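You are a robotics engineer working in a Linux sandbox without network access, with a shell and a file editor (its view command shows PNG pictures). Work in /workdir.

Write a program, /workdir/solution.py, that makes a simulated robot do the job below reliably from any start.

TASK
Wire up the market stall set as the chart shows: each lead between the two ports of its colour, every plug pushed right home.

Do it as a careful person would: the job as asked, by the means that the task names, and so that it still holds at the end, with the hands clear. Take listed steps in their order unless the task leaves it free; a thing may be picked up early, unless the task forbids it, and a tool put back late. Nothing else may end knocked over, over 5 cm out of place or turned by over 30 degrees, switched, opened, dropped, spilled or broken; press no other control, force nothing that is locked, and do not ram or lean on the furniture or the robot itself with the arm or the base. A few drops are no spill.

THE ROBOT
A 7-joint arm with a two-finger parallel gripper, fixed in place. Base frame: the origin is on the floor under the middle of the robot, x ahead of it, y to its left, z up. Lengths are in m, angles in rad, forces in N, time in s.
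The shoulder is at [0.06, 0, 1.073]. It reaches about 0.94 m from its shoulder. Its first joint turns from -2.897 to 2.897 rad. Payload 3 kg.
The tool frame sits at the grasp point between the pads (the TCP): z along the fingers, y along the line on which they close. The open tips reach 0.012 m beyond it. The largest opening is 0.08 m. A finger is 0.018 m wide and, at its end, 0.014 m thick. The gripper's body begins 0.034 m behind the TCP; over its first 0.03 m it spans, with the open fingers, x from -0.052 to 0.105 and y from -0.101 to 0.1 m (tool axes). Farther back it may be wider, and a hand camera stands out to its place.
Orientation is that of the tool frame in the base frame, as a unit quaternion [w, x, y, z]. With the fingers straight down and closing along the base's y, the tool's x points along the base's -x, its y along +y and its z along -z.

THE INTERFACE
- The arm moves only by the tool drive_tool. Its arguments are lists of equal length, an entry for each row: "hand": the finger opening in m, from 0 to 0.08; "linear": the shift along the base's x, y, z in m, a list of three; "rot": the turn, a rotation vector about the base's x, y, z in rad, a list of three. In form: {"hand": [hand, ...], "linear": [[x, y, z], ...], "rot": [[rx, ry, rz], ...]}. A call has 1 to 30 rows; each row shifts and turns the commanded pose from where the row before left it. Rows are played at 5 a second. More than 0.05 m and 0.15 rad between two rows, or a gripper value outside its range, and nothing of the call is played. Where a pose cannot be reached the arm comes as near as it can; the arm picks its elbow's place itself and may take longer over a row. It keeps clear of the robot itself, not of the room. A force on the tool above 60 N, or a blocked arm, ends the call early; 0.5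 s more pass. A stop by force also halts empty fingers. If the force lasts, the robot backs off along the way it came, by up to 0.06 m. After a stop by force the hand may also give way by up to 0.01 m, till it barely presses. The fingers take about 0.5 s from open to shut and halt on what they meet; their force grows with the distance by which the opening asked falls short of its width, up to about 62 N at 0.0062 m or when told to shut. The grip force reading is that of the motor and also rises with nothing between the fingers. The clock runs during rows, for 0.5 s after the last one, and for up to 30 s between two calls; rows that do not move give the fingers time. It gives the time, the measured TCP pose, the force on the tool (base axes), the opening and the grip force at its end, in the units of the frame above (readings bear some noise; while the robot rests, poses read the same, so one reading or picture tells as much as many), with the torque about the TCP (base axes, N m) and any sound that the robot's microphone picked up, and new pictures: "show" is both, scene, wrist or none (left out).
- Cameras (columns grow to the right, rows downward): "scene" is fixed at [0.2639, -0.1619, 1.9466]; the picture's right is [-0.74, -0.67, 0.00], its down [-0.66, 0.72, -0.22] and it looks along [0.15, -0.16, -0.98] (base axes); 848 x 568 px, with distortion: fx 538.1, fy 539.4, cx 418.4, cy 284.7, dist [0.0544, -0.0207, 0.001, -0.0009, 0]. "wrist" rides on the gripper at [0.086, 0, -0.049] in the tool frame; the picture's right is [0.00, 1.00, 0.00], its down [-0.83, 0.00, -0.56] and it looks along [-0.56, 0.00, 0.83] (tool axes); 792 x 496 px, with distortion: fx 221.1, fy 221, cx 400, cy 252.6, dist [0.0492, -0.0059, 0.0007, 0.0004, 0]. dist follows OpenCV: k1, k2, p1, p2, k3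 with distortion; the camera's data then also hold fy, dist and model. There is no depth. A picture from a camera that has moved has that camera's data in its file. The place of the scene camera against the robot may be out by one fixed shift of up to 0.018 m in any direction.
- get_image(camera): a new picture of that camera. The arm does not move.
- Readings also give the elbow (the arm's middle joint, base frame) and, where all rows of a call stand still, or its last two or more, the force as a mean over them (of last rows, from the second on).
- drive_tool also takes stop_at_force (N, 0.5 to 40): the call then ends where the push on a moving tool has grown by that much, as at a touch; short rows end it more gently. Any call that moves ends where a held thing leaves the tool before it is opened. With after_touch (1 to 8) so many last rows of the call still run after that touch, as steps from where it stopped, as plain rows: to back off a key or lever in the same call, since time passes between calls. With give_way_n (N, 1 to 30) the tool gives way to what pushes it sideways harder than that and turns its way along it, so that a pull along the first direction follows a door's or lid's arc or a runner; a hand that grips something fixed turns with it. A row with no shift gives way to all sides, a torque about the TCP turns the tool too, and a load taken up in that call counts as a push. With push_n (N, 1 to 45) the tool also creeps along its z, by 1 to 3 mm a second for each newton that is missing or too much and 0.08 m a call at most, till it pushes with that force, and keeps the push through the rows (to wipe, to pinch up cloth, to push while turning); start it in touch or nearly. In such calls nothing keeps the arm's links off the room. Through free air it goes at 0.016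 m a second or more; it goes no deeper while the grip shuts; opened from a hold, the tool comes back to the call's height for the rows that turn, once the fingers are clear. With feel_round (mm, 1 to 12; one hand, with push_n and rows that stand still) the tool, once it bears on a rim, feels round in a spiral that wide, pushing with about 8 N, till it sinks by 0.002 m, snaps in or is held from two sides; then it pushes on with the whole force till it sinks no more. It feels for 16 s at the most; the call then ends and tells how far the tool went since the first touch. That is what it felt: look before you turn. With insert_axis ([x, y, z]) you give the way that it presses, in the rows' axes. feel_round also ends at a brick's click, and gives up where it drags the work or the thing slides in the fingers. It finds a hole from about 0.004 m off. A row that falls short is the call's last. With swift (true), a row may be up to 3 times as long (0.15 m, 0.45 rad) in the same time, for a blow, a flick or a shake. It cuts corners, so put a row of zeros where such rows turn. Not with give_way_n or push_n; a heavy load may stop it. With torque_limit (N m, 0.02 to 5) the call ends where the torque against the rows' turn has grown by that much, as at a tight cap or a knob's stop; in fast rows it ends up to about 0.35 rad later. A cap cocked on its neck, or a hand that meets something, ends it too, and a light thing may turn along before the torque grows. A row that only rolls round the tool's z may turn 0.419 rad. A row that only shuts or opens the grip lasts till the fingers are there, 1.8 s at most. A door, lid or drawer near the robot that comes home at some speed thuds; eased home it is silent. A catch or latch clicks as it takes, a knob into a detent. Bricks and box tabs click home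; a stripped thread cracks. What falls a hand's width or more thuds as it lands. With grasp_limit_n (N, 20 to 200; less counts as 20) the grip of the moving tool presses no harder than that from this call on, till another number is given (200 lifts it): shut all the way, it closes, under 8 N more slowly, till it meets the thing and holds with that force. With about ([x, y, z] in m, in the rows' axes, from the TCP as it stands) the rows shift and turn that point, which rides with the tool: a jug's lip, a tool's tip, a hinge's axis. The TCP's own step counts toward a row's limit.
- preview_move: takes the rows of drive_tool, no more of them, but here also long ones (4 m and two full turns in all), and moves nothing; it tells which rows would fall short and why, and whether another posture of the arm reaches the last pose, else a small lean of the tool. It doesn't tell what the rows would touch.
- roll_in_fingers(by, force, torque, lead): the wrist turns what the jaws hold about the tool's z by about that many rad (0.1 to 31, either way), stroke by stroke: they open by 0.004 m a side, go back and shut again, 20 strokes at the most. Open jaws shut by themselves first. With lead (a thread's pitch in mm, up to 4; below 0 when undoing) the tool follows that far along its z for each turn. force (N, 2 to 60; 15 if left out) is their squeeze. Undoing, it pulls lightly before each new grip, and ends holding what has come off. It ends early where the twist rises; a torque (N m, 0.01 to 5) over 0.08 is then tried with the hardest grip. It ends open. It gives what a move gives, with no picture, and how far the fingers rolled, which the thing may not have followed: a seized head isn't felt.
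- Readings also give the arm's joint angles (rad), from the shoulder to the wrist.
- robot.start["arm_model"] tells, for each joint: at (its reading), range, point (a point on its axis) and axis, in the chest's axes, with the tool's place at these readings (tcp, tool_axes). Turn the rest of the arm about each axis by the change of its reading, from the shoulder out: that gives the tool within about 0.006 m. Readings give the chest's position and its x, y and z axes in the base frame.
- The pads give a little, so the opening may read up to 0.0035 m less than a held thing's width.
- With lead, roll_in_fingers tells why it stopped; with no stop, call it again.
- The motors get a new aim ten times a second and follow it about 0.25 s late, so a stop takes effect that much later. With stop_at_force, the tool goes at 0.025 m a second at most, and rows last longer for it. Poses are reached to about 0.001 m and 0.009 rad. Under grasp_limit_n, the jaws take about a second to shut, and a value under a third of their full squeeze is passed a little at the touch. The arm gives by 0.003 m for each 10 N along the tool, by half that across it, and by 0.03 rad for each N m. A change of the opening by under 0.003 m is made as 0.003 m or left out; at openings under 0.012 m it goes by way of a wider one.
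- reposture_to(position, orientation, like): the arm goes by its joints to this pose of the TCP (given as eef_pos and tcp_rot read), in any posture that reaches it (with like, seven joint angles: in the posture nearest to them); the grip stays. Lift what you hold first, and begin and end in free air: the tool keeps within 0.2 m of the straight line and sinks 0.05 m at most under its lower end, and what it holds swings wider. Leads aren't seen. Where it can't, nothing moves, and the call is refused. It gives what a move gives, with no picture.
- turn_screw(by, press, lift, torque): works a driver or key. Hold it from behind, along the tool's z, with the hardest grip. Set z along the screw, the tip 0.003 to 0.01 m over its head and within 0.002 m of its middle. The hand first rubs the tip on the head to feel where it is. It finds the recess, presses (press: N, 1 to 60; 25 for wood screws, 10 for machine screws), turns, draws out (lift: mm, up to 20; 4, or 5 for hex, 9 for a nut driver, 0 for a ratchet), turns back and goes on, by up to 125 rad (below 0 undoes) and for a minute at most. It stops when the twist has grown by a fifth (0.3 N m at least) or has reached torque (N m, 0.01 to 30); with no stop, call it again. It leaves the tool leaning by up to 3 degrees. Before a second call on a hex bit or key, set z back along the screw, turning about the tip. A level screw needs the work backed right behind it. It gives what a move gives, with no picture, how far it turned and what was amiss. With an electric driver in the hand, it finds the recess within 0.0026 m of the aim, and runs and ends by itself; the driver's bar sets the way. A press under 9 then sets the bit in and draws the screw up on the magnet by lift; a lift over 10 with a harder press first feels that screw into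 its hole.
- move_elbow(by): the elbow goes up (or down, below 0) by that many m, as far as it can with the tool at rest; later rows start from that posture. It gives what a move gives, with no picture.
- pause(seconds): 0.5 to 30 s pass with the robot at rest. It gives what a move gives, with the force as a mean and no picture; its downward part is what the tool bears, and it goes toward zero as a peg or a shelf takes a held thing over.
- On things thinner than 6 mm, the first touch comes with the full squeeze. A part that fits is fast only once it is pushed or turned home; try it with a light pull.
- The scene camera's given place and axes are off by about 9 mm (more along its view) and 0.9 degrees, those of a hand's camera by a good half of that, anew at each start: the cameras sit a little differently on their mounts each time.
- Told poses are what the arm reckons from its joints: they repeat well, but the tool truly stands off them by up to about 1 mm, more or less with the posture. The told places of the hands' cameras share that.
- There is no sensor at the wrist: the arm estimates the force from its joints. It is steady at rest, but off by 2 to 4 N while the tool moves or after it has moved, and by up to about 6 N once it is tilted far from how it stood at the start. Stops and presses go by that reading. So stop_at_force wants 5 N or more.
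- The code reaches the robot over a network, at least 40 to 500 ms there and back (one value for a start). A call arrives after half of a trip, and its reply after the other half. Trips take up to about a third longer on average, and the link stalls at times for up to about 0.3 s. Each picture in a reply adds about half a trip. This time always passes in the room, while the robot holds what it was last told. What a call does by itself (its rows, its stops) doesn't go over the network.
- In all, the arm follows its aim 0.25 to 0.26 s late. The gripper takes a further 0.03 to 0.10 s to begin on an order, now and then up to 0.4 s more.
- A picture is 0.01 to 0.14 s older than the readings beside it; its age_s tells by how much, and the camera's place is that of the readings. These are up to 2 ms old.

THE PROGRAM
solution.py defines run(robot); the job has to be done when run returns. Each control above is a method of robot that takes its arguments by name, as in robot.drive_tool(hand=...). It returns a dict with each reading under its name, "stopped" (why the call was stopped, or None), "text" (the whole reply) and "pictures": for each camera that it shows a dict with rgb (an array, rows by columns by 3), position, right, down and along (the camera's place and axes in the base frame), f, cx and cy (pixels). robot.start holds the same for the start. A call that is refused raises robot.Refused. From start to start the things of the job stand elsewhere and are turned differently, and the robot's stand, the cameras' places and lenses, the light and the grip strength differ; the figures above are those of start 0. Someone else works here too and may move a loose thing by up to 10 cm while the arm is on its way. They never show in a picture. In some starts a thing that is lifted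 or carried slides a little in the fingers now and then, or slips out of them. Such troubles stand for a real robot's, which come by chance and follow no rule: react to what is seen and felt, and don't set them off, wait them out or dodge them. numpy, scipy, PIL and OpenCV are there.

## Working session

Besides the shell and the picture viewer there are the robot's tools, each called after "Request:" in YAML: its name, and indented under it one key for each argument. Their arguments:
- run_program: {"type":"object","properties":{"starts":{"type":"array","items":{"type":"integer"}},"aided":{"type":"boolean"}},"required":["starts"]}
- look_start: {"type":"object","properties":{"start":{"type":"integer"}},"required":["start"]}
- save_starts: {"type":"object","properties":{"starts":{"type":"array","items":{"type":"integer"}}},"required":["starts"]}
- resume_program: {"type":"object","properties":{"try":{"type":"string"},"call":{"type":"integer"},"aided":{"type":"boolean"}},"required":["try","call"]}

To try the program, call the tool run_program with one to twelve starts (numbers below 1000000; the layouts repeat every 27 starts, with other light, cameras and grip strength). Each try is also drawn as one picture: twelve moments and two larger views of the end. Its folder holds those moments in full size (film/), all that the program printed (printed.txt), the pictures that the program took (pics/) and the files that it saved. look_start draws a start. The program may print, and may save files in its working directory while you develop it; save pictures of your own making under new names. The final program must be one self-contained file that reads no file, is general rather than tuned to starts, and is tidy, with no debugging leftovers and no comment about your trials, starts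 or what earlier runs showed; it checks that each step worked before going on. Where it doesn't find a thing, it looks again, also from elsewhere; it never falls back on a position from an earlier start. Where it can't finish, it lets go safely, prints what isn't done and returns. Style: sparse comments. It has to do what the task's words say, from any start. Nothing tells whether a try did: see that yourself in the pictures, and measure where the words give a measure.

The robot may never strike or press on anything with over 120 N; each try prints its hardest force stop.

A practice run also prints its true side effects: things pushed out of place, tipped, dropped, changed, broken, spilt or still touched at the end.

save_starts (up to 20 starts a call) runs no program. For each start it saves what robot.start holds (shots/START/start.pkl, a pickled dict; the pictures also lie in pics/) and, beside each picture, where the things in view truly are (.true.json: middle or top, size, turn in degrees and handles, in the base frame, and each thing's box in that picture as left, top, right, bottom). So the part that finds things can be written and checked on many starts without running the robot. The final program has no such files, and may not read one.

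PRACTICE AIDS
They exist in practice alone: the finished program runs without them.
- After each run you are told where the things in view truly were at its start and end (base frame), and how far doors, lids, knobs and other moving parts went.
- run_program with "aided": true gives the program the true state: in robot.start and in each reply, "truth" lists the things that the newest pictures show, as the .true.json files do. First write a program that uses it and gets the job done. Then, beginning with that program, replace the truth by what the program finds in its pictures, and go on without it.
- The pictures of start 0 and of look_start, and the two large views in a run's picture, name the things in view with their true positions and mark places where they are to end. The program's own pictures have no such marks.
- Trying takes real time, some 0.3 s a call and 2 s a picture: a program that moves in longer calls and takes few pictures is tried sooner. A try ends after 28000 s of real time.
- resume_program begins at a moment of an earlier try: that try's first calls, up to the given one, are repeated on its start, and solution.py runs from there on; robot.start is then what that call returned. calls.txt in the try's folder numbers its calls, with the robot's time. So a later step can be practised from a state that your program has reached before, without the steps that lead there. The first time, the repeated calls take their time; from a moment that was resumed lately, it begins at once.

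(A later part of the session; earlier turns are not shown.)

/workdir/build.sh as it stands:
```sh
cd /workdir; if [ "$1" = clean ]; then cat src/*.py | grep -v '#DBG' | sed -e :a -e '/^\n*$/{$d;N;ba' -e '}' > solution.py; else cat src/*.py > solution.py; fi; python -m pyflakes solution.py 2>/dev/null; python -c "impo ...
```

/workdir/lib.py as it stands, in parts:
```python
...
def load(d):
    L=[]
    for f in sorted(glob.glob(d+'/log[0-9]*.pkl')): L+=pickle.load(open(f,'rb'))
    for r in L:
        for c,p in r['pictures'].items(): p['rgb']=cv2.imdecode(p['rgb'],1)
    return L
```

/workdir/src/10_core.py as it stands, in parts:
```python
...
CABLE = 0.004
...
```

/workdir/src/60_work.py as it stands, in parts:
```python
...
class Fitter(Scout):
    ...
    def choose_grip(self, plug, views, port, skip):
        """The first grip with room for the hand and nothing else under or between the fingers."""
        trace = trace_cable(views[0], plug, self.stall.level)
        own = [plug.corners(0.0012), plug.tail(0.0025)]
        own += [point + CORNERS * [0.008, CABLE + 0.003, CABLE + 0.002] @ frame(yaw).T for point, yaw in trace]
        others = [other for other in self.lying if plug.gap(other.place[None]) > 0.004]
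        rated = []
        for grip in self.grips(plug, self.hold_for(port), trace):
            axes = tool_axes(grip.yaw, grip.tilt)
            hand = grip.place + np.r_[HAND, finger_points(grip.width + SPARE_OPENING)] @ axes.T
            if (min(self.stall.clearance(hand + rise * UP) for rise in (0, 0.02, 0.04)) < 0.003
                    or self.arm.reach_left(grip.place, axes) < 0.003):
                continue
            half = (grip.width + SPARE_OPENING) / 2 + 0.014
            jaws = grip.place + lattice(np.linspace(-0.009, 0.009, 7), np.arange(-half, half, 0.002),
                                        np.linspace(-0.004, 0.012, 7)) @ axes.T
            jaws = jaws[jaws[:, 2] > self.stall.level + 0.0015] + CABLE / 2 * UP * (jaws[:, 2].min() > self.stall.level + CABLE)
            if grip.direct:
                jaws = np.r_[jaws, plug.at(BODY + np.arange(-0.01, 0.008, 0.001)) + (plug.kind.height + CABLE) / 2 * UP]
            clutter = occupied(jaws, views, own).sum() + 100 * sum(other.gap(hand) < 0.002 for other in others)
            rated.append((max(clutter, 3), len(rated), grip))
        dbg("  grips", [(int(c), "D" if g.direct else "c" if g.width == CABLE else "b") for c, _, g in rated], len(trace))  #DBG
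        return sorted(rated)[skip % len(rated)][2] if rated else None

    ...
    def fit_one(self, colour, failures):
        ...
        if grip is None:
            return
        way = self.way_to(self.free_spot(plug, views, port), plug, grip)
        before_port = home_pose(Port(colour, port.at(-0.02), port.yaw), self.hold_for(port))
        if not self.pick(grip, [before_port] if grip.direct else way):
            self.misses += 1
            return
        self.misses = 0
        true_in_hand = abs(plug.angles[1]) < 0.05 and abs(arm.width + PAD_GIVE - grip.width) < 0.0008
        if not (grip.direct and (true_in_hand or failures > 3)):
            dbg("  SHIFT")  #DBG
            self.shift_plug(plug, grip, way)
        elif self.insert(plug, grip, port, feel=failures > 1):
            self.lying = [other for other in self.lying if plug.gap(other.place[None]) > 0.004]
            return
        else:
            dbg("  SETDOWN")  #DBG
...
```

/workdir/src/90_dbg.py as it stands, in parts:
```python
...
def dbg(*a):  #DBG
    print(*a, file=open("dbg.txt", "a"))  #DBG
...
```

Request:
run_program:
  starts: [23]

```text
start 23: the program ran to its end; ended at 515 s after 300 calls; force stops 0; side effects: none; picture: runs/018_start23/film.png
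truly, at the start (base frame, m): orange lead middle [0.484, 0.441, 0.734]; orange plug middle [0.611, 0.454, 0.74], turned -104.0 degrees; orange plug middle [0.59, 0.37, 0.74], turned -104.0 degrees; blue lead middle [0.531, 0.223, 0.735]; blue plug middle [0.649, 0.267, 0.737], turned -90.0 degrees; blue plug middle [0.65, 0.181, 0.737], turned -90.0 degrees; green lead middle [0.503, 0.058, 0.735]; green plug middle [0.596, 0.132, 0.737], turned -74.0 degrees; green plug middle [0.637, 0.053, 0.737], turned -79.0 degrees; yellow lead middle [0.49, 0.021, 0.737]; yellow plug middle [0.611, -0.02, 0.74], turned -128.0 degrees; yellow plug middle [0.557, -0.087, 0.74], turned -127.0 degrees; red lead middle [0.39, -0.216, 0.735]; red plug middle [0.493, -0.143, 0.738], turned -75.0 degrees; red plug middle [0.515, -0.226, 0.738], turned -75.0 degrees; battery pack middle [0.674, -0.416, 0.816], turned -111.0 degrees
truly, at the end (base frame, m): orange lead middle [0.657, 0.408, 0.75]; orange plug middle [0.78, 0.465, 0.772], turned -94.0 degrees; orange plug middle [0.767, 0.323, 0.772], turned -103.0 degrees; blue lead middle [0.625, 0.233, 0.752]; blue plug middle [0.751, 0.265, 0.772], turned -103.0 degrees; blue plug middle [0.725, 0.154, 0.772], turned -103.0 degrees; green lead middle [0.582, 0.034, 0.751]; green plug middle [0.711, 0.095, 0.772], turned -103.0 degrees; green plug middle [0.669, -0.081, 0.772], turned -103.0 degrees; yellow lead middle [0.567, -0.05, 0.751]; yellow plug middle [0.699, 0.036, 0.772], turned -103.0 degrees; yellow plug middle [0.647, -0.183, 0.772], turned -104.0 degrees; red lead middle [0.497, -0.252, 0.752]; red plug middle [0.632, -0.241, 0.772], turned -104.0 degrees; red plug middle [0.581, -0.338, 0.772], turned -111.0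 degrees; battery pack middle [0.674, -0.416, 0.816], turned -111.0 degrees
```

View /workdir/runs/018_start23/film.png

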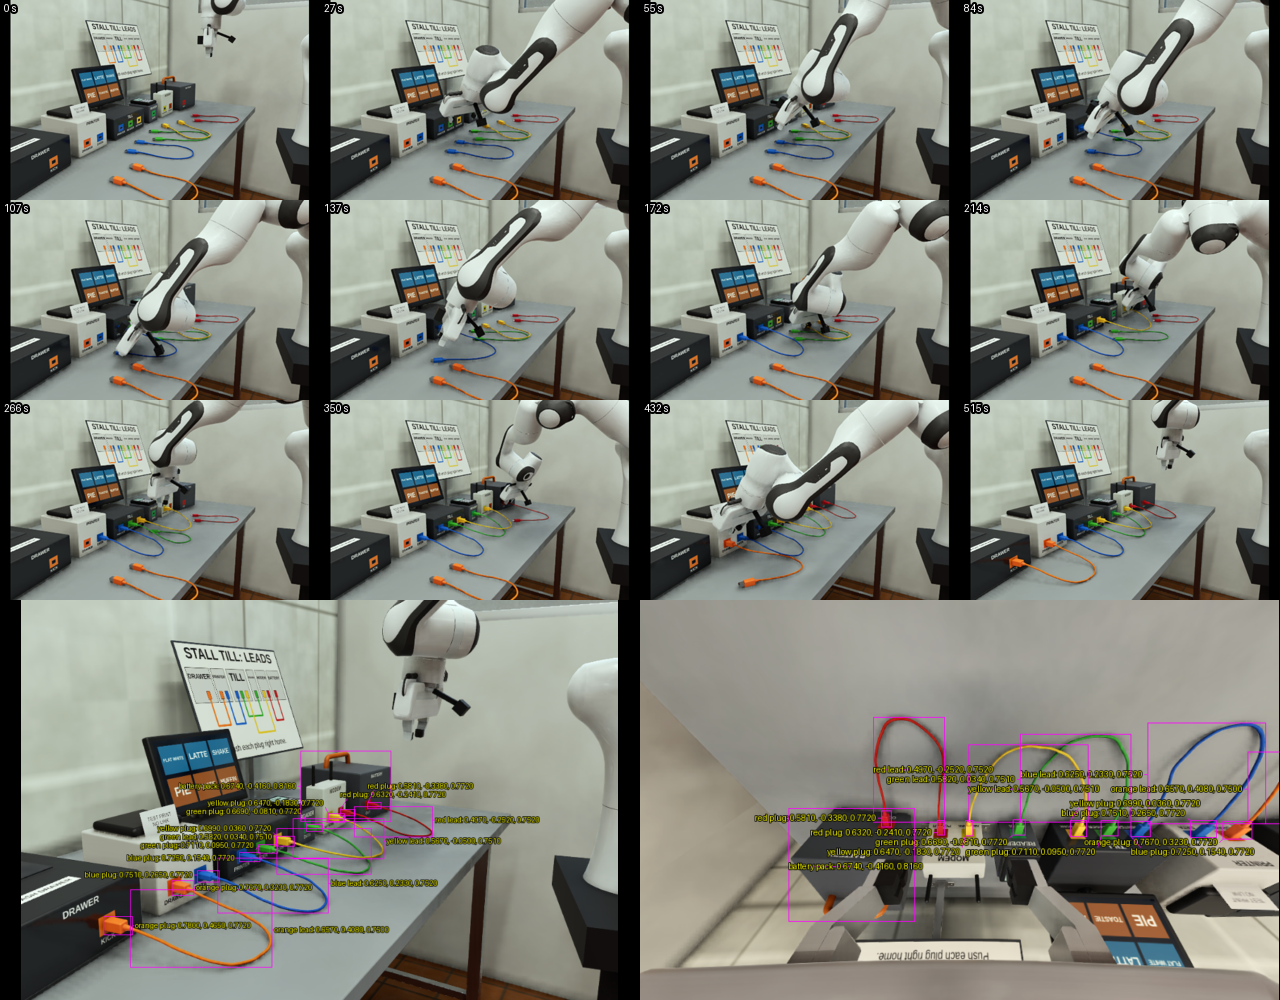

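```bash
cd /workdir; ls runs/018_start23; cat runs/018_start23/printed.txt; grep -v '^   #' runs/018_start23/dbg.txt | cut -c1-220 | head -150
```

```text
calls.txt
dbg.txt
film
film.png
log00.pkl
log01.pkl
log02.pkl
log03.pkl
log04.pkl
log05.pkl
pics
printed.txt
solution.py
survey.pkl
chart 4.744497 10 10
cal [ 0.00518901  0.0015508  -0.00780273  0.00363904 -0.00376518 -0.00204639] [4, 8, 7, 4, 7, 7, 9, 6, 4, 6] [(3, 49), (218, 99), (115, 98), (22, 147), (44, 146), (216, 106), (139, 105), (55, 149), (13, 48), (16, 144)]
loose orange 4 [-19.5 143.7   0. ] 8.760102258931852
loose red 4 [ -26.7 -108.2   -0. ] -7.923095030745307
  plugs o[-196.  291.] -1 m1.00 b[-113.  204.] 13 m1.00 o[-195.  377.] -1 m0.98
  plugs b[-93. 121.] 15 m1.00 g[-76.  -6.] 23 m1.00 y[-124. -160.] -24 m1.00 y[-86. -83.] -27 m1.00 g[-134.   61.] 29 m0.96
  plugs y[-124. -160.] -23 m1.00 r[-172. -230.] 29 m0.98 r[-131. -306.] 28 m0.98
== blue 0 t=48
  plugs o[-197.  291.] -1 m1.00 b[-93. 121.] 14 m1.00 g[-76.  -7.] 24 m1.00 g[-134.   61.] 29 m1.00 b[-113.  204.] 14 m0.99
  plug [-92.9 120.5   0.3] [13.4  1.1 -0.1] 0.96 port 3
  grips [(3, 'D'), (3, 'D'), (3, 'b'), (3, 'b'), (3, 'b'), (3, 'b'), (3, 'b'), (3, 'b'), (3, 'c'), (3, 'c'), (3, 'c'), (3, 'c'), (3, 'c'), (3, 'c'), (3, 'b'), (3, 'b'), (3, 'b'), (3, 'b'), (3, 'b'), (3, 'b'), (3, 'c'), (
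   preview every row is in reach
  sight [[-0.08, 0.15], [0.39, 0.06], [0.3, 0.11], [0.13, 0.18]] [0.08 0.05 0.31 0.56]
  held [0.03 0.8  0.49] [-0.3  0.7] 0.86
      d=-16.0 [-15.6  -0.    0.2] -0.5 
      d=-8.0 [-8.1 -0.2 -0.1] -1.7 
      d=-3.0 [-2.9  0.3 -0.6] -0.8 
      d=2.0 [1.6 0.2 0.7] 0.6 
      d=3.8 [3.6 0.2 0.2] 1.3 
      d=5.6 [4.3 0.2 0.4] 3.6 
      d=7.5 [5.8 0.3 0.4] 3.9 
      d=10.0 [8.1 0.3 0.6] 4.2 snap
      d=12.5 [9.3 0.4 0.2] 8.5 
      d=15.0 [9.8 0.9 0.5] 14.4 
== blue 0 t=78
  plugs g[-77.  -6.] 24 m1.00 o[-197.  291.] 1 m0.99 b[-113.  205.] 13 m0.99 g[-135.   61.] 30 m0.62
  plug [-113.7  204.3    0.8] [13.4  2.9 -0.5] 0.99 port 2
  grips [(3, 'D'), (3, 'D'), (3, 'b'), (3, 'b'), (3, 'b'), (3, 'b'), (3, 'b'), (3, 'b'), (3, 'c'), (3, 'c'), (3, 'c'), (3, 'c'), (3, 'c'), (3, 'c'), (3, 'b'), (3, 'b'), (3, 'b'), (3, 'b'), (3, 'b'), (3, 'b'), (3, 'c'), (
   preview every row is in reach
  SHIFT
== blue 1 t=96
  plugs o[-197.  291.] 1 m1.00 g[-76.  -7.] 24 m1.00 b[-89. 231.] 18 m0.97 g[-134.   61.] 30 m0.96
  plug [-89.9 230.6   1. ] [18.5  3.4  0.2] 0.99 port 2
  grips [(3, 'D'), (3, 'D'), (3, 'b'), (3, 'b'), (3, 'b'), (3, 'b'), (3, 'b'), (3, 'b'), (3, 'c'), (3, 'c'), (3, 'c'), (3, 'c'), (3, 'c'), (3, 'c'), (3, 'b'), (3, 'b'), (3, 'b'), (3, 'b'), (3, 'b'), (3, 'b'), (3, 'c'), (
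   preview every row is in reach
  SHIFT
== blue 2 t=114
  plugs o[-197.  291.] -0 m1.00 b[-67. 232.] 11 m1.00 g[-134.   61.] 29 m1.00
  plug [-67.8 231.7   1.2] [10.7  3.1 -0.2] 0.99 port 2
  grips [(3, 'D'), (3, 'D'), (3, 'b'), (3, 'b'), (3, 'b'), (3, 'b'), (3, 'b'), (3, 'b'), (3, 'c'), (3, 'c'), (3, 'c'), (3, 'c'), (3, 'c'), (3, 'c'), (3, 'b'), (3, 'b'), (3, 'b'), (3, 'b'), (3, 'b'), (3, 'b'), (3, 'c'), (
   preview every row is in reach
  SHIFT
== blue 3 t=131
  plugs o[-196.  377.] -0 m1.00 o[-197.  291.] -0 m1.00 b[-116.  278.] 39 m1.00 g[-134.   61.] 30 m0.88
  plug [-117.2  277.4    1. ] [39.2  2.2 -0.9] 0.99 port 2
  grips [(3, 'D'), (3, 'D'), (3, 'b'), (3, 'b'), (3, 'b'), (3, 'b'), (3, 'b'), (3, 'b'), (3, 'c'), (3, 'c'), (3, 'c'), (3, 'c'), (3, 'c'), (3, 'c'), (3, 'b'), (3, 'b'), (3, 'b'), (3, 'b'), (3, 'b'), (3, 'b'), (3, 'c'), (
   preview every row is in reach
  sight [[0.09, -0.02], [0.77, -0.1], [0.84, -0.11], [0.13, -0.02]] [0.06 0.   0.01 0.93]
  held [ 0.03  0.55 -0.33] [-3.2  0.2] 0.99
      d=-16.0 [-15.8  -0.3  -0.5] 0.0 
      d=-8.0 [-8.  -0.2 -0.9] -0.7 
      d=-3.0 [-3.6  0.3 -0.3] 1.0 
      d=2.0 [2.1 0.1 0.9] -0.8 
      d=3.8 [3.5 0.2 0.8] 1.0 
      d=5.6 [5.  0.1 0.6] 2.8 
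      d=7.5 [ 6.4 -0.   0.8] 4.1 
      d=10.0 [8.4 0.3 0.7] 6.4 snap
      d=12.5 [8.4 0.4 0.8] 14.0 
== yellow 0 t=160
  plugs g[-134.   61.] 30 m1.00 g[-76.  -6.] 25 m1.00 y[-86. -83.] -26 m1.00 r[-131. -306.] 29 m1.00 r[-172. -230.] 29 m1.00 y[-124. -160.] -24 m0.96
  plug [-86.2 -83.2   0.9] [-25.    2.8  -0.3] 1.0 port 5
  grips [(3, 'D'), (3, 'D'), (3, 'b'), (3, 'b'), (3, 'b'), (3, 'b'), (3, 'b'), (3, 'b'), (3, 'c'), (10, 'c'), (64, 'c'), (3, 'c'), (3, 'c'), (3, 'c'), (3, 'b'), (3, 'b'), (3, 'b'), (3, 'b'), (3, 'b'), (3, 'b'), (3, 'c'),
   preview every row is in reach
  sight [[-0.42, 0.16], [-0.59, -0.02], [0.48, -0.37], [-0.03, -0.05], [0.49, -0.25]] [0.   0.   0.9  0.04 0.06]
  held [-0.03  0.71  0.28] [-1.   0.3] 0.81
      d=-16.0 [-16.    0.2  -0.6] -0.1 
      d=-8.0 [-7.9  0.6 -0.8] -0.5 
      d=-3.0 [-3.6 -0.5 -0.2] 0.4 
      d=2.0 [2.3 0.4 1.3] -0.6 
      d=3.8 [4.  0.5 1.3] 0.0 
      d=11.5 [10.5  0.1  1.2] 2.9 
      d=14.0 [12.5  0.3  1.1] 5.7 snap
      d=16.5 [12.5  0.4  1.1] 14.9 
== yellow 0 t=188
  plugs r[-131. -306.] 28 m1.00 r[-172. -231.] 28 m0.99 y[-122. -160.] -32 m0.99
  plug [-122.2 -160.2    0.1] [-31.9   1.4   0.4] 0.99 port 7
  grips [(3, 'D'), (3, 'D'), (3, 'b'), (3, 'b'), (3, 'b'), (3, 'b'), (3, 'b'), (3, 'b'), (3, 'c'), (3, 'c'), (3, 'c'), (6, 'c'), (62, 'c'), (56, 'c'), (3, 'b'), (3, 'b'), (3, 'b'), (3, 'b'), (3, 'b'), (3, 'b'), (3, 'c'),
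   preview every row is in reach
  sight [[-0.28, 0.17], [-0.23, 0.34], [-0.24, 0.08]] [0.8  0.06 0.15]
  held [0.01 0.39 0.53] [-0.8  0.4] 0.85
      d=-16.0 [-16.2   0.4  -0.6] -1.5 
      d=-8.0 [-8.3 -0.2 -0.5] 0.3 
      d=-3.0 [-3.   0.6 -0.3] 0.3 
      d=2.0 [2.2 0.4 0.2] 0.6 
      d=3.8 [3.8 0.4 0.1] 1.9 
      d=5.6 [5.1 0.4 0.3] -0.0 
      d=11.5 [9.4 0.4 0.2] 5.1 
      d=14.0 [12.2  0.4  0.2] 7.1 snap
      d=16.5 [12.5  0.4  0.2] 15.1 
== green 0 t=217
  plugs g[-76.  -6.] 24 m1.00 g[-134.   61.] 30 m0.97
  plug [-134.5   61.2    0.2] [29.5  3.1  0.7] 0.94 port 4
  grips [(3, 'D'), (3, 'D'), (3, 'b'), (3, 'b'), (3, 'b'), (3, 'b'), (3, 'b'), (3, 'b'), (3, 'c'), (3, 'c'), (3, 'c'), (3, 'c'), (3, 'c'), (3, 'b'), (3, 'b'), (3, 'b'), (3, 'b'), (3, 'b'), (3, 'b'), (3, 'c'), (3, 'c'), (
   preview every row is in reach
  SHIFT
== green 1 t=236
  plugs g[-76.  -6.] 24 m1.00 g[-95.  42.] 3 m0.99
  plug [-95.5  42.    1.1] [ 3.2  2.6 -0.3] 0.99 port 4
  grips [(3, 'D'), (3, 'D'), (3, 'b'), (3, 'b'), (3, 'b'), (3, 'b'), (3, 'b'), (3, 'b'), (3, 'c'), (3, 'c'), (3, 'c'), (3, 'c'), (3, 'c'), (3, 'c'), (3, 'b'), (3, 'b'), (3, 'b'), (3, 'b'), (3, 'b'), (3, 'b'), (3, 'c'), (
   preview every row is in reach
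  sight [[0.4, 0.07], [0.07, 0.17]] [0.99 0.01]
  held [ 0.    0.64 -0.47] [-1.7  0.6] 0.99
      d=-16.0 [-16.1  -0.3  -0.6] -1.4 
      d=-8.0 [-8.4 -0.  -0.3] -0.9 
      d=-3.0 [-2.5 -0.1 -0.4] -0.5 
      d=2.0 [1.7 0.6 0.3] 2.6 
      d=3.8 [2.9 0.3 0.5] 3.9 
      d=5.6 [4.  0.2 0.4] 4.5 
      d=7.5 [8.  0.3 0.8] 0.3 
      d=10.0 [8.6 0.4 0.6] 4.9 
      d=12.5 [10.2  0.1  0.8] 4.9 snap
      d=15.0 [10.2  0.1  0.8] 13.2 
== green 0 t=264
  plugs r[-172. -231.] 28 m0.94 g[-76.  -6.] 24 m0.60
  plug [-76.4  -5.8   0. ] [23.6  0.2 -0.1] 0.61 port 6
  grips [(39, 'D'), (53, 'D'), (54, 'b'), (78, 'b'), (37, 'b'), (71, 'b'), (91, 'b'), (47, 'b'), (81, 'c'), (82, 'c'), (83, 'c'), (24, 'c'), (3, 'c'), (3, 'c'), (62, 'b'), (40, 'b'), (79, 'b'), (54, 'b'), (90, 'c'), (90,
   preview every row is in reach
  SHIFT
== green 1 t=283
  plugs r[-131. -307.] 29 m1.00 r[-172. -231.] 28 m1.00
  plugs r[-172. -231.] 29 m0.98 r[-130. -306.] 28 m0.98
  plugs g[-101. -122.] -26 m1.00
  plugs g[-101. -121.] -26 m1.00 r[-131. -306.] 28 m1.00 r[-172. -231.] 28 m1.00
  plug [-101.1 -121.4    0.7] [-26.8   1.1  -1. ] 0.99 port 6
  grips [(3, 'D'), (3, 'D'), (3, 'b'), (3, 'b'), (3, 'b'), (3, 'b'), (3, 'b'), (3, 'b'), (3, 'c'), (3, 'c'), (109, 'c'), (3, 'c'), (3, 'c'), (3, 'c'), (3, 'b'), (3, 'b'), (3, 'b'), (3, 'b'), (3, 'b'), (3, 'b'), (3, 'c'),
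   preview every row is in reach
  sight [[-0.16, 0.3], [-0.01, -0.04]] [0. 1.]
  held [ 0.04  0.39 -0.22] [-1.   0.4] 1.0
      d=-16.0 [-15.7   0.5  -1. ] -0.4 
      d=-8.0 [-8.4  0.1 -0.4] -0.1 
      d=-3.0 [-2.7  0.1 -0.2] -0.1 
      d=2.0 [1.6 0.2 0.3] 2.7 
      d=3.8 [ 3.  -0.   0.2] 4.3 
      d=5.6 [ 4.4 -0.1  0.4] 5.2 
      d=7.5 [ 6.  -0.2  0.6] 5.1 
      d=10.0 [ 8.4 -0.4  0.4] 4.4 snap
      d=12.5 [ 8.4 -0.5  0.3] 14.8 
== red 0 t=320
  plugs r[-131. -306.] 28 m1.00 r[-172. -231.] 29 m0.99
  plug [-130.7 -306.5   -0.1] [28.3  0.7 -0.8] 0.99 port 9
  grips [(3, 'D'), (3, 'D'), (3, 'b'), (3, 'b'), (3, 'b'), (3, 'b'), (3, 'b'), (3, 'b'), (3, 'c'), (3, 'c'), (3, 'c'), (3, 'c'), (3, 'c'), (3, 'c'), (3, 'b'), (3, 'b'), (3, 'b'), (3, 'b'), (3, 'b'), (3, 'b'), (3, 'c'), (
   preview every row is in reach
  sight [] []
  sight [[-0.14, 0.13]] [1.]
  held [-0.    0.77  0.44] [-1.2  0.7] 0.82
      d=-16.0 [-15.6  -0.1  -0.1] -0.8 
      d=-8.0 [-8.4  0.  -0.6] 0.1 
      d=-3.0 [-2.5  0.   0.5] -0.8 
      d=2.0 [1.9 0.1 0.4] 0.3 
      d=3.8 [ 2.9 -0.1  0.2] 2.1 
```

```bash
cd /workdir && grep -v '^   #' runs/018_start23/dbg.txt | grep -v grips | cut -c1-170 | tail -n +140
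```

```text
      d=8.5 [6.5 0.2 0.2] 6.0 
      d=11.0 [8.7 0.3 0.3] 6.9 
      d=13.5 [10.5  0.   0.1] 7.3 snap
      d=16.0 [10.5  0.   0. ] 15.0 
== red 0 t=352
  plugs r[-170. -231.] 42 m1.00
  plug [-170.  -230.8    0.3] [41.7  3.2 -2.1] 0.98 port 8
   preview every row is in reach
  SHIFT
== red 1 t=372
  plugs r[ -93. -288.] 7 m0.98
  plug [ -94.7 -288.9    1.2] [7.5 2.5 3.4] 0.99 port 8
   preview every row is in reach
  sight [[-0.31, 0.29]] [1.]
  held [ 0.06  0.21 -0.09] [-0.1 -1.9] 0.7
      d=-16.0 [-15.9   0.1  -0.8] 0.2 
      d=-8.0 [-8.3  0.  -0.6] -0.2 
      d=-3.0 [-2.9  0.1 -0.3] -1.1 
      d=2.0 [ 1.9 -0.   0.6] 2.0 
      d=3.8 [3.5 0.  1.1] 3.1 
      d=5.6 [4.7 0.  1.1] 4.9 
      d=8.5 [7.  0.  1.2] 4.3 
      d=11.0 [ 9.  -0.   1.2] 8.9 snap
      d=13.5 [ 9.  -0.1  1.2] 13.7 
== orange 0 t=399
  plugs o[-197.  291.] -1 m1.00 o[-195.  377.] -0 m0.99
  plug [-197.1  291.2    0.8] [-1.2  2.6 -0.3] 1.0 port 1
   preview every row is in reach
  sight [] []
  sight [[0.19, 0.07]] [1.]
  held [-0.01  0.71 -0.05] [-1.8  0.2] 0.85
      d=-16.0 [-16.4  -0.2  -0.7] -1.3 
      d=-8.0 [-7.8 -0.  -0.2] 0.4 
      d=-3.0 [-3.2 -0.3 -0.4] -0.2 
      d=2.0 [2.  0.3 0.5] 1.1 
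      d=3.8 [3.2 0.  0.5] 1.4 
      d=5.6 [5.4 0.1 0.5] 0.5 
      d=11.5 [9.8 0.3 0.6] 4.8 
      d=14.0 [12.5  0.3  0.4] 5.1 snap
      d=16.5 [12.5  0.4  0.4] 10.5 
== orange 0 t=432
  plugs o[-180.  396.] 57 m1.00
  plug [-180.6  395.7    0.2] [56.   3.1 -1.7] 1.0 port 0
   preview every row is in reach
  SHIFT
== orange 1 t=452
  plugs o[-115.  421.] 33 m1.00
  plug [-116.2  420.2    0.8] [32.7  3.  -0.5] 1.0 port 0
   preview every row is in reach
  SHIFT
== orange 2 t=471
  plugs o[-141.  448.] 46 m1.00
  plug [-141.4  447.4    0.1] [45.7  1.9 -0.1] 0.99 port 0
   preview every row is in reach
  sight [[0.14, 0.07]] [1.]
  held [ 0.01  0.79 -0.91] [-0.1 -0.4] 0.69
      d=-16.0 [-15.5   0.4  -0.2] -1.5 
      d=-8.0 [-8.   0.4 -0.5] -0.8 
      d=-3.0 [-2.6 -0.8  0.1] -1.1 
      d=2.0 [ 1.8  0.1 -0.1] 0.5 
      d=3.8 [3.5 0.3 0.8] 2.0 
      d=5.6 [5.  0.2 0.9] 3.4 
      d=11.5 [9.4 0.2 0.9] 8.0 
      d=14.0 [11.5  0.3  0.7] 6.6 snap
      d=16.5 [13.1  0.3  0.9] 12.1 
  seat orange [-0.2  0.3  0.2] 0.53
  seat orange [-0.9  0.4 -0.2] 0.62
  seat blue [0.6 0.4 0.2] 0.51
  seat blue [-1.1  0.8 -0.2] 0.58
  seat green [-1.3  0.5  0.1] 0.48
  seat yellow [0.2 0.3 0. ] 0.48
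  seat green [-0.8  0.5  0.2] 0.53
  seat yellow [ 0.3  0.3 -0. ] 0.52
  seat red [-0.2  0.5  0.2] 0.5
  seat red [-0.4  0.1  0. ] 0.51
END oobbgygyrr 515.3 283
```

```bash
cd /workdir && ls shots/23 shots/23/pics; python - <<'E'
import json,glob
for f in glob.glob('shots/23/pics/*scene.true.json')+glob.glob('shots/23/*scene.true.json'):
    t=json.load(open(f))
    t=t if isinstance(t,list) else t.get('things',t)
    for x in t[:6]: print(x)
E
grep -n ' P ' runs/018_start23/dbg.txt | cut -c1-100 | sed -n 17,30p
```

```text
shots/23:
pics
start.pkl

shots/23/pics:
000_scene.json
000_scene.png
000_scene.true.json
000_wrist.json
000_wrist.png
000_wrist.true.json
{'name': 'orange lead', 'centre': [0.484, 0.441, 0.734], 'corners': [[0.442, 0.495, 0.733], [0.415, 0.42, 0.732], [0.567, 0.376, 0.74], [0.588, 0.46, 0.74]], 'top_z': 0.74, 'box': [327, 479, 534, 574]}
{'name': 'orange plug', 'centre': [0.611, 0.454, 0.74], 'size': [0.015, 0.015, 0.051], 'yaw': -104.0, 'tilt': 90, 'foot_top_z': [0.732, 0.747], 'box': [280, 499, 331, 528]}
{'name': 'orange plug', 'centre': [0.59, 0.37, 0.74], 'size': [0.015, 0.015, 0.051], 'yaw': -104.0, 'tilt': 90, 'foot_top_z': [0.732, 0.747], 'box': [337, 463, 384, 487]}
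{'name': 'blue lead', 'centre': [0.531, 0.223, 0.735], 'corners': [[0.465, 0.254, 0.734], [0.466, 0.192, 0.734], [0.628, 0.181, 0.737], [0.628, 0.267, 0.737]], 'top_z': 0.737, 'box': [363, 404, 521, 453]}
{'name': 'blue plug', 'centre': [0.649, 0.267, 0.737], 'size': [0.017, 0.01, 0.047], 'yaw': -90.0, 'tilt': 90, 'foot_top_z': [0.732, 0.742], 'box': [323, 422, 364, 438]}
{'name': 'blue plug', 'centre': [0.65, 0.181, 0.737], 'size': [0.017, 0.01, 0.047], 'yaw': -90.0, 'tilt': 90, 'foot_top_z': [0.732, 0.742], 'box': [351, 397, 388, 410]}
23:   #17 t=47.7 [ 0.4569 -0.2355  0.8919] err [-0.4  0.2 -0.6] F [ 0.79  0.36 -1.36] w 0.0298 0.1 P
26:   #18 t=52.2 [0.6356 0.2285 0.8468] err [-0.4  0.2 -0.7] F [-0.58  0.27  0.02] w 0.0298 0.1 P  
28:   #19 t=55.2 [0.6371 0.1819 0.8074] err [ 0.2  0.5 -0.1] F [ 1.09 -0.49 -0.11] w 0.0398 0.1 P  
35:   #23 t=63.5 [0.6857 0.1936 0.8189] err [-0.2  0.5 -0.1] F [ 1.62  0.2  -1.99] w 0.0158 66.2 P  
62:   #37 t=80.6 [0.6254 0.2277 0.8479] err [0.3 0.4 0.4] F [ 1.19  0.11 -0.33] w 0.0298 0.1 P  
64:   #38 t=83.7 [0.6365 0.2687 0.8075] err [ 0.4  0.7 -0. ] F [ 1.03  0.82 -0.77] w 0.0398 0.1 P  
77:   #46 t=98.4 [0.6343 0.2459 0.8474] err [-0.5  0.2 -0.1] F [-0.02  1.    0.07] w 0.0295 0.0 P  
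79:   #47 t=101.3 [0.6654 0.2871 0.807 ] err [-0.1  0.5 -0.6] F [ 1.08  0.07 -0.11] w 0.0396 0.1 P  
92:   #55 t=115.8 [0.6605 0.2461 0.8477] err [-0.1  0.1  0.2] F [ 0.45 -0.19  0.1 ] w 0.0295 0.0 P  
94:   #56 t=118.8 [0.6871 0.2847 0.8073] err [-0.5 -0.1 -0.2] F [ 0.83  1.38 -0.55] w 0.0396 0.1 P  
107:   #64 t=133.6 [0.6214 0.2979 0.8466] err [ 0.   0.4 -0.9] F [ 0.7   0.43 -0.02] w 0.0305 0.1 P 
109:   #65 t=137.0 [0.6512 0.334  0.8071] err [-0.1  0.2 -0.4] F [ 1.03  0.28 -0.62] w 0.0403 0.1 P 
116:   #69 t=145.7 [0.6987 0.2469 0.8192] err [ 0.3  0.3 -0.3] F [ 2.    1.08 -1.28] w 0.0154 65.8 P
141:   #82 t=162.8 [ 0.5686 -0.0482  0.8467] err [-0.   0.  -0.8] F [-0.35  0.33 -0.17] w 0.0305 0.0
```

```bash
cd /workdir && python - <<'E'
p='src/60_work.py'; s=open(p).read()
s=s.replace("abs(plug.angles[1]) < 0.05 and","abs(plug.angles[1] - 0.03) < 0.06 and")
s=s.replace("""dbg("  grips", [(int(c), "D" if g.direct else "c" if g.width == CABLE else "b") for c, _, g in rated], len(trace))""","""dbg("  grips", *["%s%d" % ("D" if g.direct else "c" if g.width == CABLE else "b", c) for c, _, g in rated[:1 if rated and rated[0][0] == 3 else 16]], "trace", len(trace))""")
open(p,'w').write(s)
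E
sh build.sh
```

```text
1529 solution.py
```

Request:
run_program:
  starts: [7,0,2,10,4,17]
  aided: true

```text
start 7: the program ran to its end; ended at 2553 s after 1194 calls; force stops 2, the hardest at 60 N; side effects: none; picture: runs/019_start7/film.png
truly, at the start (base frame, m): orange lead middle [0.673, 0.229, 0.734]; orange plug middle [0.805, 0.24, 0.738], turned -105.0 degrees; orange plug middle [0.772, 0.159, 0.738], turned -101.0 degrees; blue lead middle [0.638, 0.146, 0.735]; blue plug middle [0.756, 0.099, 0.735], turned -132.0 degrees; blue plug middle [0.697, 0.037, 0.736], turned -131.0 degrees; green lead middle [0.595, 0.077, 0.733]; green plug middle [0.678, -0.017, 0.735], turned -159.0 degrees; green plug middle [0.598, -0.048, 0.735], turned -159.0 degrees; yellow lead middle [0.421, -0.128, 0.733]; yellow plug middle [0.539, -0.173, 0.738], turned -131.0 degrees; yellow plug middle [0.484, -0.239, 0.738], turned -134.0 degrees; red lead middle [0.402, -0.15, 0.734]; red plug middle [0.512, -0.206, 0.736], turned -134.0 degrees; red plug middle [0.453, -0.268, 0.736], turned -137.0 degrees
truly, at the end (base frame, m): orange lead middle [0.756, 0.119, 0.747]; orange plug middle [0.857, 0.179, 0.77], turned -99.0 degrees; orange plug middle [0.817, 0.104, 0.738], turned -65.0 degrees; blue lead middle [0.732, 0.052, 0.75]; blue plug middle [0.835, 0.015, 0.772], turned -127.0 degrees; blue plug middle [0.779, -0.081, 0.77], turned -130.0 degrees; green lead middle [0.599, -0.14, 0.75]; green plug middle [0.744, -0.132, 0.77], turned -126.0 degrees; green plug middle [0.635, -0.279, 0.77], turned -126.0 degrees; yellow lead middle [0.553, -0.213, 0.747]; yellow plug middle [0.71, -0.182, 0.77], turned -124.0 degrees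; yellow plug middle [0.577, -0.366, 0.77], turned -127.0 degrees; red lead middle [0.362, -0.355, 0.733]; red plug middle [0.506, -0.221, 0.737], turned -51.0 degrees; red plug middle [0.355, -0.547, 0.736], turned -165.0 degrees; battery pack middle [0.6, -0.623, 0.814], turned -138.0 degrees
Not done: no plug is home in port 1 from the left (orange).
Not done: no plug is home in port 2 from the left (orange).
Not done: no plug is home in port 4 from the left (blue).
Not done: no plug is home in port 5 from the left (green).
Not done: no plug is home in port 9 from the left (red).
Not done: no plug is home in port 10 from the left (red).

start 0: the program ran to its end; ended at 1960 s after 938 calls; force stops 0; side effects: none; picture: runs/019_start0/film.png
truly, at the start (base frame, m): orange lead middle [0.667, 0.025, 0.748]; orange plug middle [0.783, -0.006, 0.751], turned -123.0 degrees; orange plug middle [0.746, -0.082, 0.752], turned -129.0 degrees; blue lead middle [0.637, -0.022, 0.746]; blue plug middle [0.708, -0.128, 0.749], turned -168.0 degrees; blue plug middle [0.623, -0.145, 0.749], turned -162.0 degrees; green lead middle [0.433, -0.211, 0.746]; green plug middle [0.559, -0.202, 0.749], turned -106.0 degrees; green plug middle [0.536, -0.285, 0.749], turned -106.0 degrees; yellow lead middle [0.277, -0.36, 0.746]; yellow plug middle [0.404, -0.348, 0.751], turned -104.0 degrees; yellow plug middle [0.382, -0.432, 0.751], turned -104.0 degrees; red lead middle [0.189, -0.217, 0.744]; red plug middle [0.307, -0.262, 0.75], turned -131.0 degrees; red plug middle [0.251, -0.327, 0.75], turned -130.0 degrees
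truly, at the end (base frame, m): orange lead middle [0.696, -0.003, 0.754]; orange plug middle [0.823, 0.038, 0.751], turned -104.0 degrees; orange plug middle [0.775, -0.139, 0.784], turned -139.0 degrees; blue lead middle [0.612, -0.125, 0.763]; blue plug middle [0.728, -0.177, 0.784], turned -139.0 degrees; blue plug middle [0.643, -0.252, 0.783], turned -143.0 degrees; green lead middle [0.503, -0.267, 0.79]; green plug middle [0.597, -0.292, 0.783], turned -140.0 degrees; green plug middle [0.46, -0.41, 0.783], turned -139.0 degrees; yellow lead middle [0.392, -0.328, 0.761]; yellow plug middle [0.552, -0.333, 0.784], turned -137.0 degrees; yellow plug middle [0.383, -0.481, 0.784], turned -140.0 degrees; red lead middle [0.127, -0.423, 0.746]; red plug middle [0.271, -0.316, 0.75], turned -68.0 degrees; red plug middle [0.164, -0.594, 0.75], turned -148.0 degrees; battery pack middle [0.34, -0.738, 0.827], turned -139.0 degrees
Not done: no plug is home in port 1 from the left (orange).
Not done: no plug is home in port 5 from the left (green).
Not done: no plug is home in port 7 from the left (green).
Not done: no plug is home in port 9 from the left (red).
Not done: no plug is home in port 10 from the left (red).

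start 2: the program ran to its end; ended at 1268 s after 702 calls; force stops 16, the hardest at 141 N; side effects: none; picture: runs/019_start2/film.png
truly, at the start (base frame, m): orange lead middle [0.576, 0.464, 0.749]; orange plug middle [0.703, 0.462, 0.754], turned -111.0 degrees; orange plug middle [0.673, 0.381, 0.754], turned -111.0 degrees; blue lead middle [0.534, 0.227, 0.749]; blue plug middle [0.634, 0.304, 0.751], turned -72.0 degrees; blue plug middle [0.66, 0.222, 0.751], turned -72.0 degrees; green lead middle [0.557, 0.046, 0.749]; green plug middle [0.669, 0.105, 0.751], turned -82.0 degrees; green plug middle [0.68, 0.02, 0.751], turned -82.0 degrees; yellow lead middle [0.572, -0.078, 0.749]; yellow plug middle [0.695, -0.046, 0.754], turned -95.0 degrees; yellow plug middle [0.687, -0.132, 0.754], turned -95.0 degrees; red lead middle [0.507, -0.255, 0.749]; red plug middle [0.605, -0.175, 0.752], turned -71.0 degrees; red plug middle [0.633, -0.257, 0.752], turned -71.0 degrees
truly, at the end (base frame, m): orange lead middle [0.654, 0.4, 0.765]; orange plug middle [0.764, 0.464, 0.786], turned -89.0 degrees; orange plug middle [0.778, 0.332, 0.786], turned -96.0 degrees; blue lead middle [0.649, 0.23, 0.766]; blue plug middle [0.77, 0.272, 0.786], turned -96.0 degrees; blue plug middle [0.757, 0.158, 0.786], turned -96.0 degrees; green lead middle [0.631, 0.022, 0.766]; green plug middle [0.751, 0.098, 0.786], turned -96.0 degrees; green plug middle [0.732, -0.081, 0.786], turned -97.0 degrees; yellow lead middle [0.626, -0.063, 0.766]; yellow plug middle [0.747, 0.038, 0.786], turned -96.0 degrees; yellow plug middle [0.723, -0.186, 0.786], turned -96.0 degrees; red lead middle [0.586, -0.235, 0.759]; red plug middle [0.626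, -0.325, 0.754], turned -136.0 degrees; red plug middle [0.714, -0.245, 0.786], turned -96.0 degrees; stall till middle [0.856, 0.087, 0.875], turned -96.0 degrees
Not done: no plug is home in port 10 from the left (red).

start 10: the program ran to its end; ended at 3010 s after 1247 calls; force stops 3, the hardest at 91 N; side effects: none; picture: runs/019_start10/film.png
truly, at the start (base frame, m): orange lead middle [0.515, 0.455, 0.74]; orange plug middle [0.641, 0.467, 0.745], turned -105.0 degrees; orange plug middle [0.62, 0.383, 0.745], turned -105.0 degrees; blue lead middle [0.511, 0.202, 0.74]; blue plug middle [0.613, 0.276, 0.742], turned -74.0 degrees; blue plug middle [0.637, 0.193, 0.742], turned -74.0 degrees; green lead middle [0.478, 0.063, 0.74]; green plug middle [0.588, 0.124, 0.742], turned -81.0 degrees; green plug middle [0.601, 0.039, 0.742], turned -81.0 degrees; yellow lead middle [0.467, -0.161, 0.74]; yellow plug middle [0.585, -0.135, 0.745], turned -99.0 degrees; yellow plug middle [0.572, -0.22, 0.745], turned -99.0 degrees; red lead middle [0.301, -0.07, 0.737]; red plug middle [0.426, -0.085, 0.743], turned -116.0 degrees; red plug middle [0.386, -0.162, 0.743], turned -117.0 degrees
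truly, at the end (base frame, m): orange lead middle [0.588, 0.396, 0.756]; orange plug middle [0.724, 0.441, 0.777], turned -90.0 degrees; orange plug middle [0.684, 0.316, 0.777], turned -98.0 degrees; blue lead middle [0.558, 0.217, 0.756]; blue plug middle [0.673, 0.257, 0.777], turned -98.0 degrees; blue plug middle [0.672, 0.145, 0.777], turned -100.0 degrees; green lead middle [0.543, 0.106, 0.752]; green plug middle [0.659, 0.087, 0.775], turned -103.0 degrees; green plug middle [0.643, 0.087, 0.784], turned -83.0 degrees; yellow lead middle [0.565, -0.063, 0.755]; yellow plug middle [0.555, -0.097, 0.748], turned 155.0 degrees; yellow plug middle [0.61, -0.198, 0.777], turned -100.0 degrees; red lead middle [0.458, -0.337, 0.747]; red plug middle [0.6, -0.258, 0.777], turned -98.0 degrees; red plug middle [0.485, -0.517, 0.743], turned -156.0 degrees; battery pack middle [0.664, -0.423, 0.821], turned -97.0 degrees
Not done: no plug is home in port 1 from the left (orange).
Not done: no plug is home in port 4 from the left (blue).
Not done: no plug is home in port 5 from the left (green).
Not done: no plug is home in port 6 from the left (yellow).
Not done: no plug is home in port 7 from the left (green).
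Not done: no plug is home in port 10 from the left (red).

start 4: the program ran to its end; ended at 3047 s after 1270 calls; force stops 0; side effects: none; picture: runs/019_start4/film.png
truly, at the start (base frame, m): orange lead middle [0.536, 0.57, 0.746]; orange plug middle [0.651, 0.515, 0.751], turned -135.0 degrees; orange plug middle [0.589, 0.455, 0.751], turned -136.0 degrees; blue lead middle [0.551, 0.403, 0.75]; blue plug middle [0.664, 0.442, 0.749], turned -87.0 degrees; blue plug middle [0.669, 0.356, 0.749], turned -87.0 degrees; green lead middle [0.453, 0.237, 0.746]; green plug middle [0.579, 0.232, 0.749], turned -112.0 degrees; green plug middle [0.547, 0.152, 0.749], turned -112.0 degrees; yellow lead middle [0.479, 0.001, 0.746]; yellow plug middle [0.6, 0.038, 0.751], turned -93.0 degrees; yellow plug middle [0.596, -0.048, 0.751], turned -93.0 degrees; red lead middle [0.381, -0.04, 0.747]; red plug middle [0.496, -0.092, 0.75], turned -135.0 degrees; red plug middle [0.435, -0.154, 0.75], turned -135.0 degrees
truly, at the end (base frame, m): orange lead middle [0.626, 0.476, 0.762]; orange plug middle [0.768, 0.522, 0.784], turned -88.0 degrees; orange plug middle [0.712, 0.386, 0.784], turned -98.0 degrees; blue lead middle [0.587, 0.292, 0.768]; blue plug middle [0.703, 0.326, 0.783], turned -96.0 degrees; blue plug middle [0.694, 0.215, 0.784], turned -98.0 degrees; green lead middle [0.563, 0.078, 0.763]; green plug middle [0.686, 0.155, 0.784], turned -98.0 degrees; green plug middle [0.662, -0.026, 0.783], turned -98.0 degrees; yellow lead middle [0.558, -0.005, 0.762]; yellow plug middle [0.679, 0.095, 0.784], turned -97.0 degrees; yellow plug middle [0.652, -0.131, 0.784], turned -97.0 degrees; red lead middle [0.449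, -0.239, 0.746]; red plug middle [0.541, -0.127, 0.75], turned -51.0 degrees; red plug middle [0.578, -0.284, 0.75], turned -92.0 degrees; stall till middle [0.79, 0.141, 0.873], turned -98.0 degrees
Not done: no plug is home in port 2 from the left (orange).
Not done: no plug is home in port 4 from the left (blue).
Not done: no plug is home in port 5 from the left (green).
Not done: no plug is home in port 6 from the left (yellow).
Not done: no plug is home in port 9 from the left (red).
Not done: no plug is home in port 10 from the left (red).

start 17: the program ran to its end; ended at 1740 s after 699 calls; force stops 1, the hardest at 60 N; side effects: none; picture: runs/019_start17/film.png
truly, at the start (base frame, m): orange lead middle [0.474, 0.664, 0.749]; orange plug middle [0.598, 0.634, 0.754], turned -123.0 degrees; orange plug middle [0.551, 0.562, 0.754], turned -123.0 degrees; blue lead middle [0.485, 0.511, 0.749]; blue plug middle [0.61, 0.503, 0.752], turned -114.0 degrees; blue plug middle [0.576, 0.424, 0.752], turned -114.0 degrees; green lead middle [0.445, 0.183, 0.749]; green plug middle [0.54, 0.266, 0.752], turned -69.0 degrees; green plug middle [0.57, 0.185, 0.752], turned -69.0 degrees; yellow lead middle [0.515, 0.068, 0.749]; yellow plug middle [0.636, 0.028, 0.754], turned -128.0 degrees; yellow plug middle [0.584, -0.04, 0.754], turned -128.0 degrees; red lead middle [0.359, 0.067, 0.749]; red plug middle [0.483, 0.053, 0.753], turned -116.0 degrees; red plug middle [0.446, -0.024, 0.753], turned -116.0 degrees
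truly, at the end (base frame, m): orange lead middle [0.474, 0.664, 0.749]; orange plug middle [0.598, 0.634, 0.754], turned -123.0 degrees; orange plug middle [0.551, 0.562, 0.754], turned -123.0 degrees; blue lead middle [0.543, 0.38, 0.766]; blue plug middle [0.656, 0.438, 0.787], turned -91.0 degrees; blue plug middle [0.661, 0.325, 0.787], turned -89.0 degrees; green lead middle [0.549, 0.173, 0.766]; green plug middle [0.661, 0.265, 0.787], turned -90.0 degrees; green plug middle [0.661, 0.082, 0.787], turned -89.0 degrees; yellow lead middle [0.559, 0.08, 0.764]; yellow plug middle [0.662, 0.205, 0.787], turned -90.0 degrees; yellow plug middle [0.664, -0.022, 0.787], turned -90.0 degrees; red lead middle [0.482, -0.163, 0.75]; red plug middle [0.528, 0.027, 0.754], turned -22.0 degrees; red plug middle [0.591, -0.319, 0.753], turned -122.0 degrees; battery pack middle [0.824, -0.248, 0.831], turned -91.0 degrees
Not done: no plug is home in port 1 from the left (orange).
Not done: no plug is home in port 2 from the left (orange).
Not done: no plug is home in port 4 from the left (blue).
Not done: no plug is home in port 6 from the left (yellow).
Not done: no plug is home in port 9 from the left (red).
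Not done: no plug is home in port 10 from the left (red).
```

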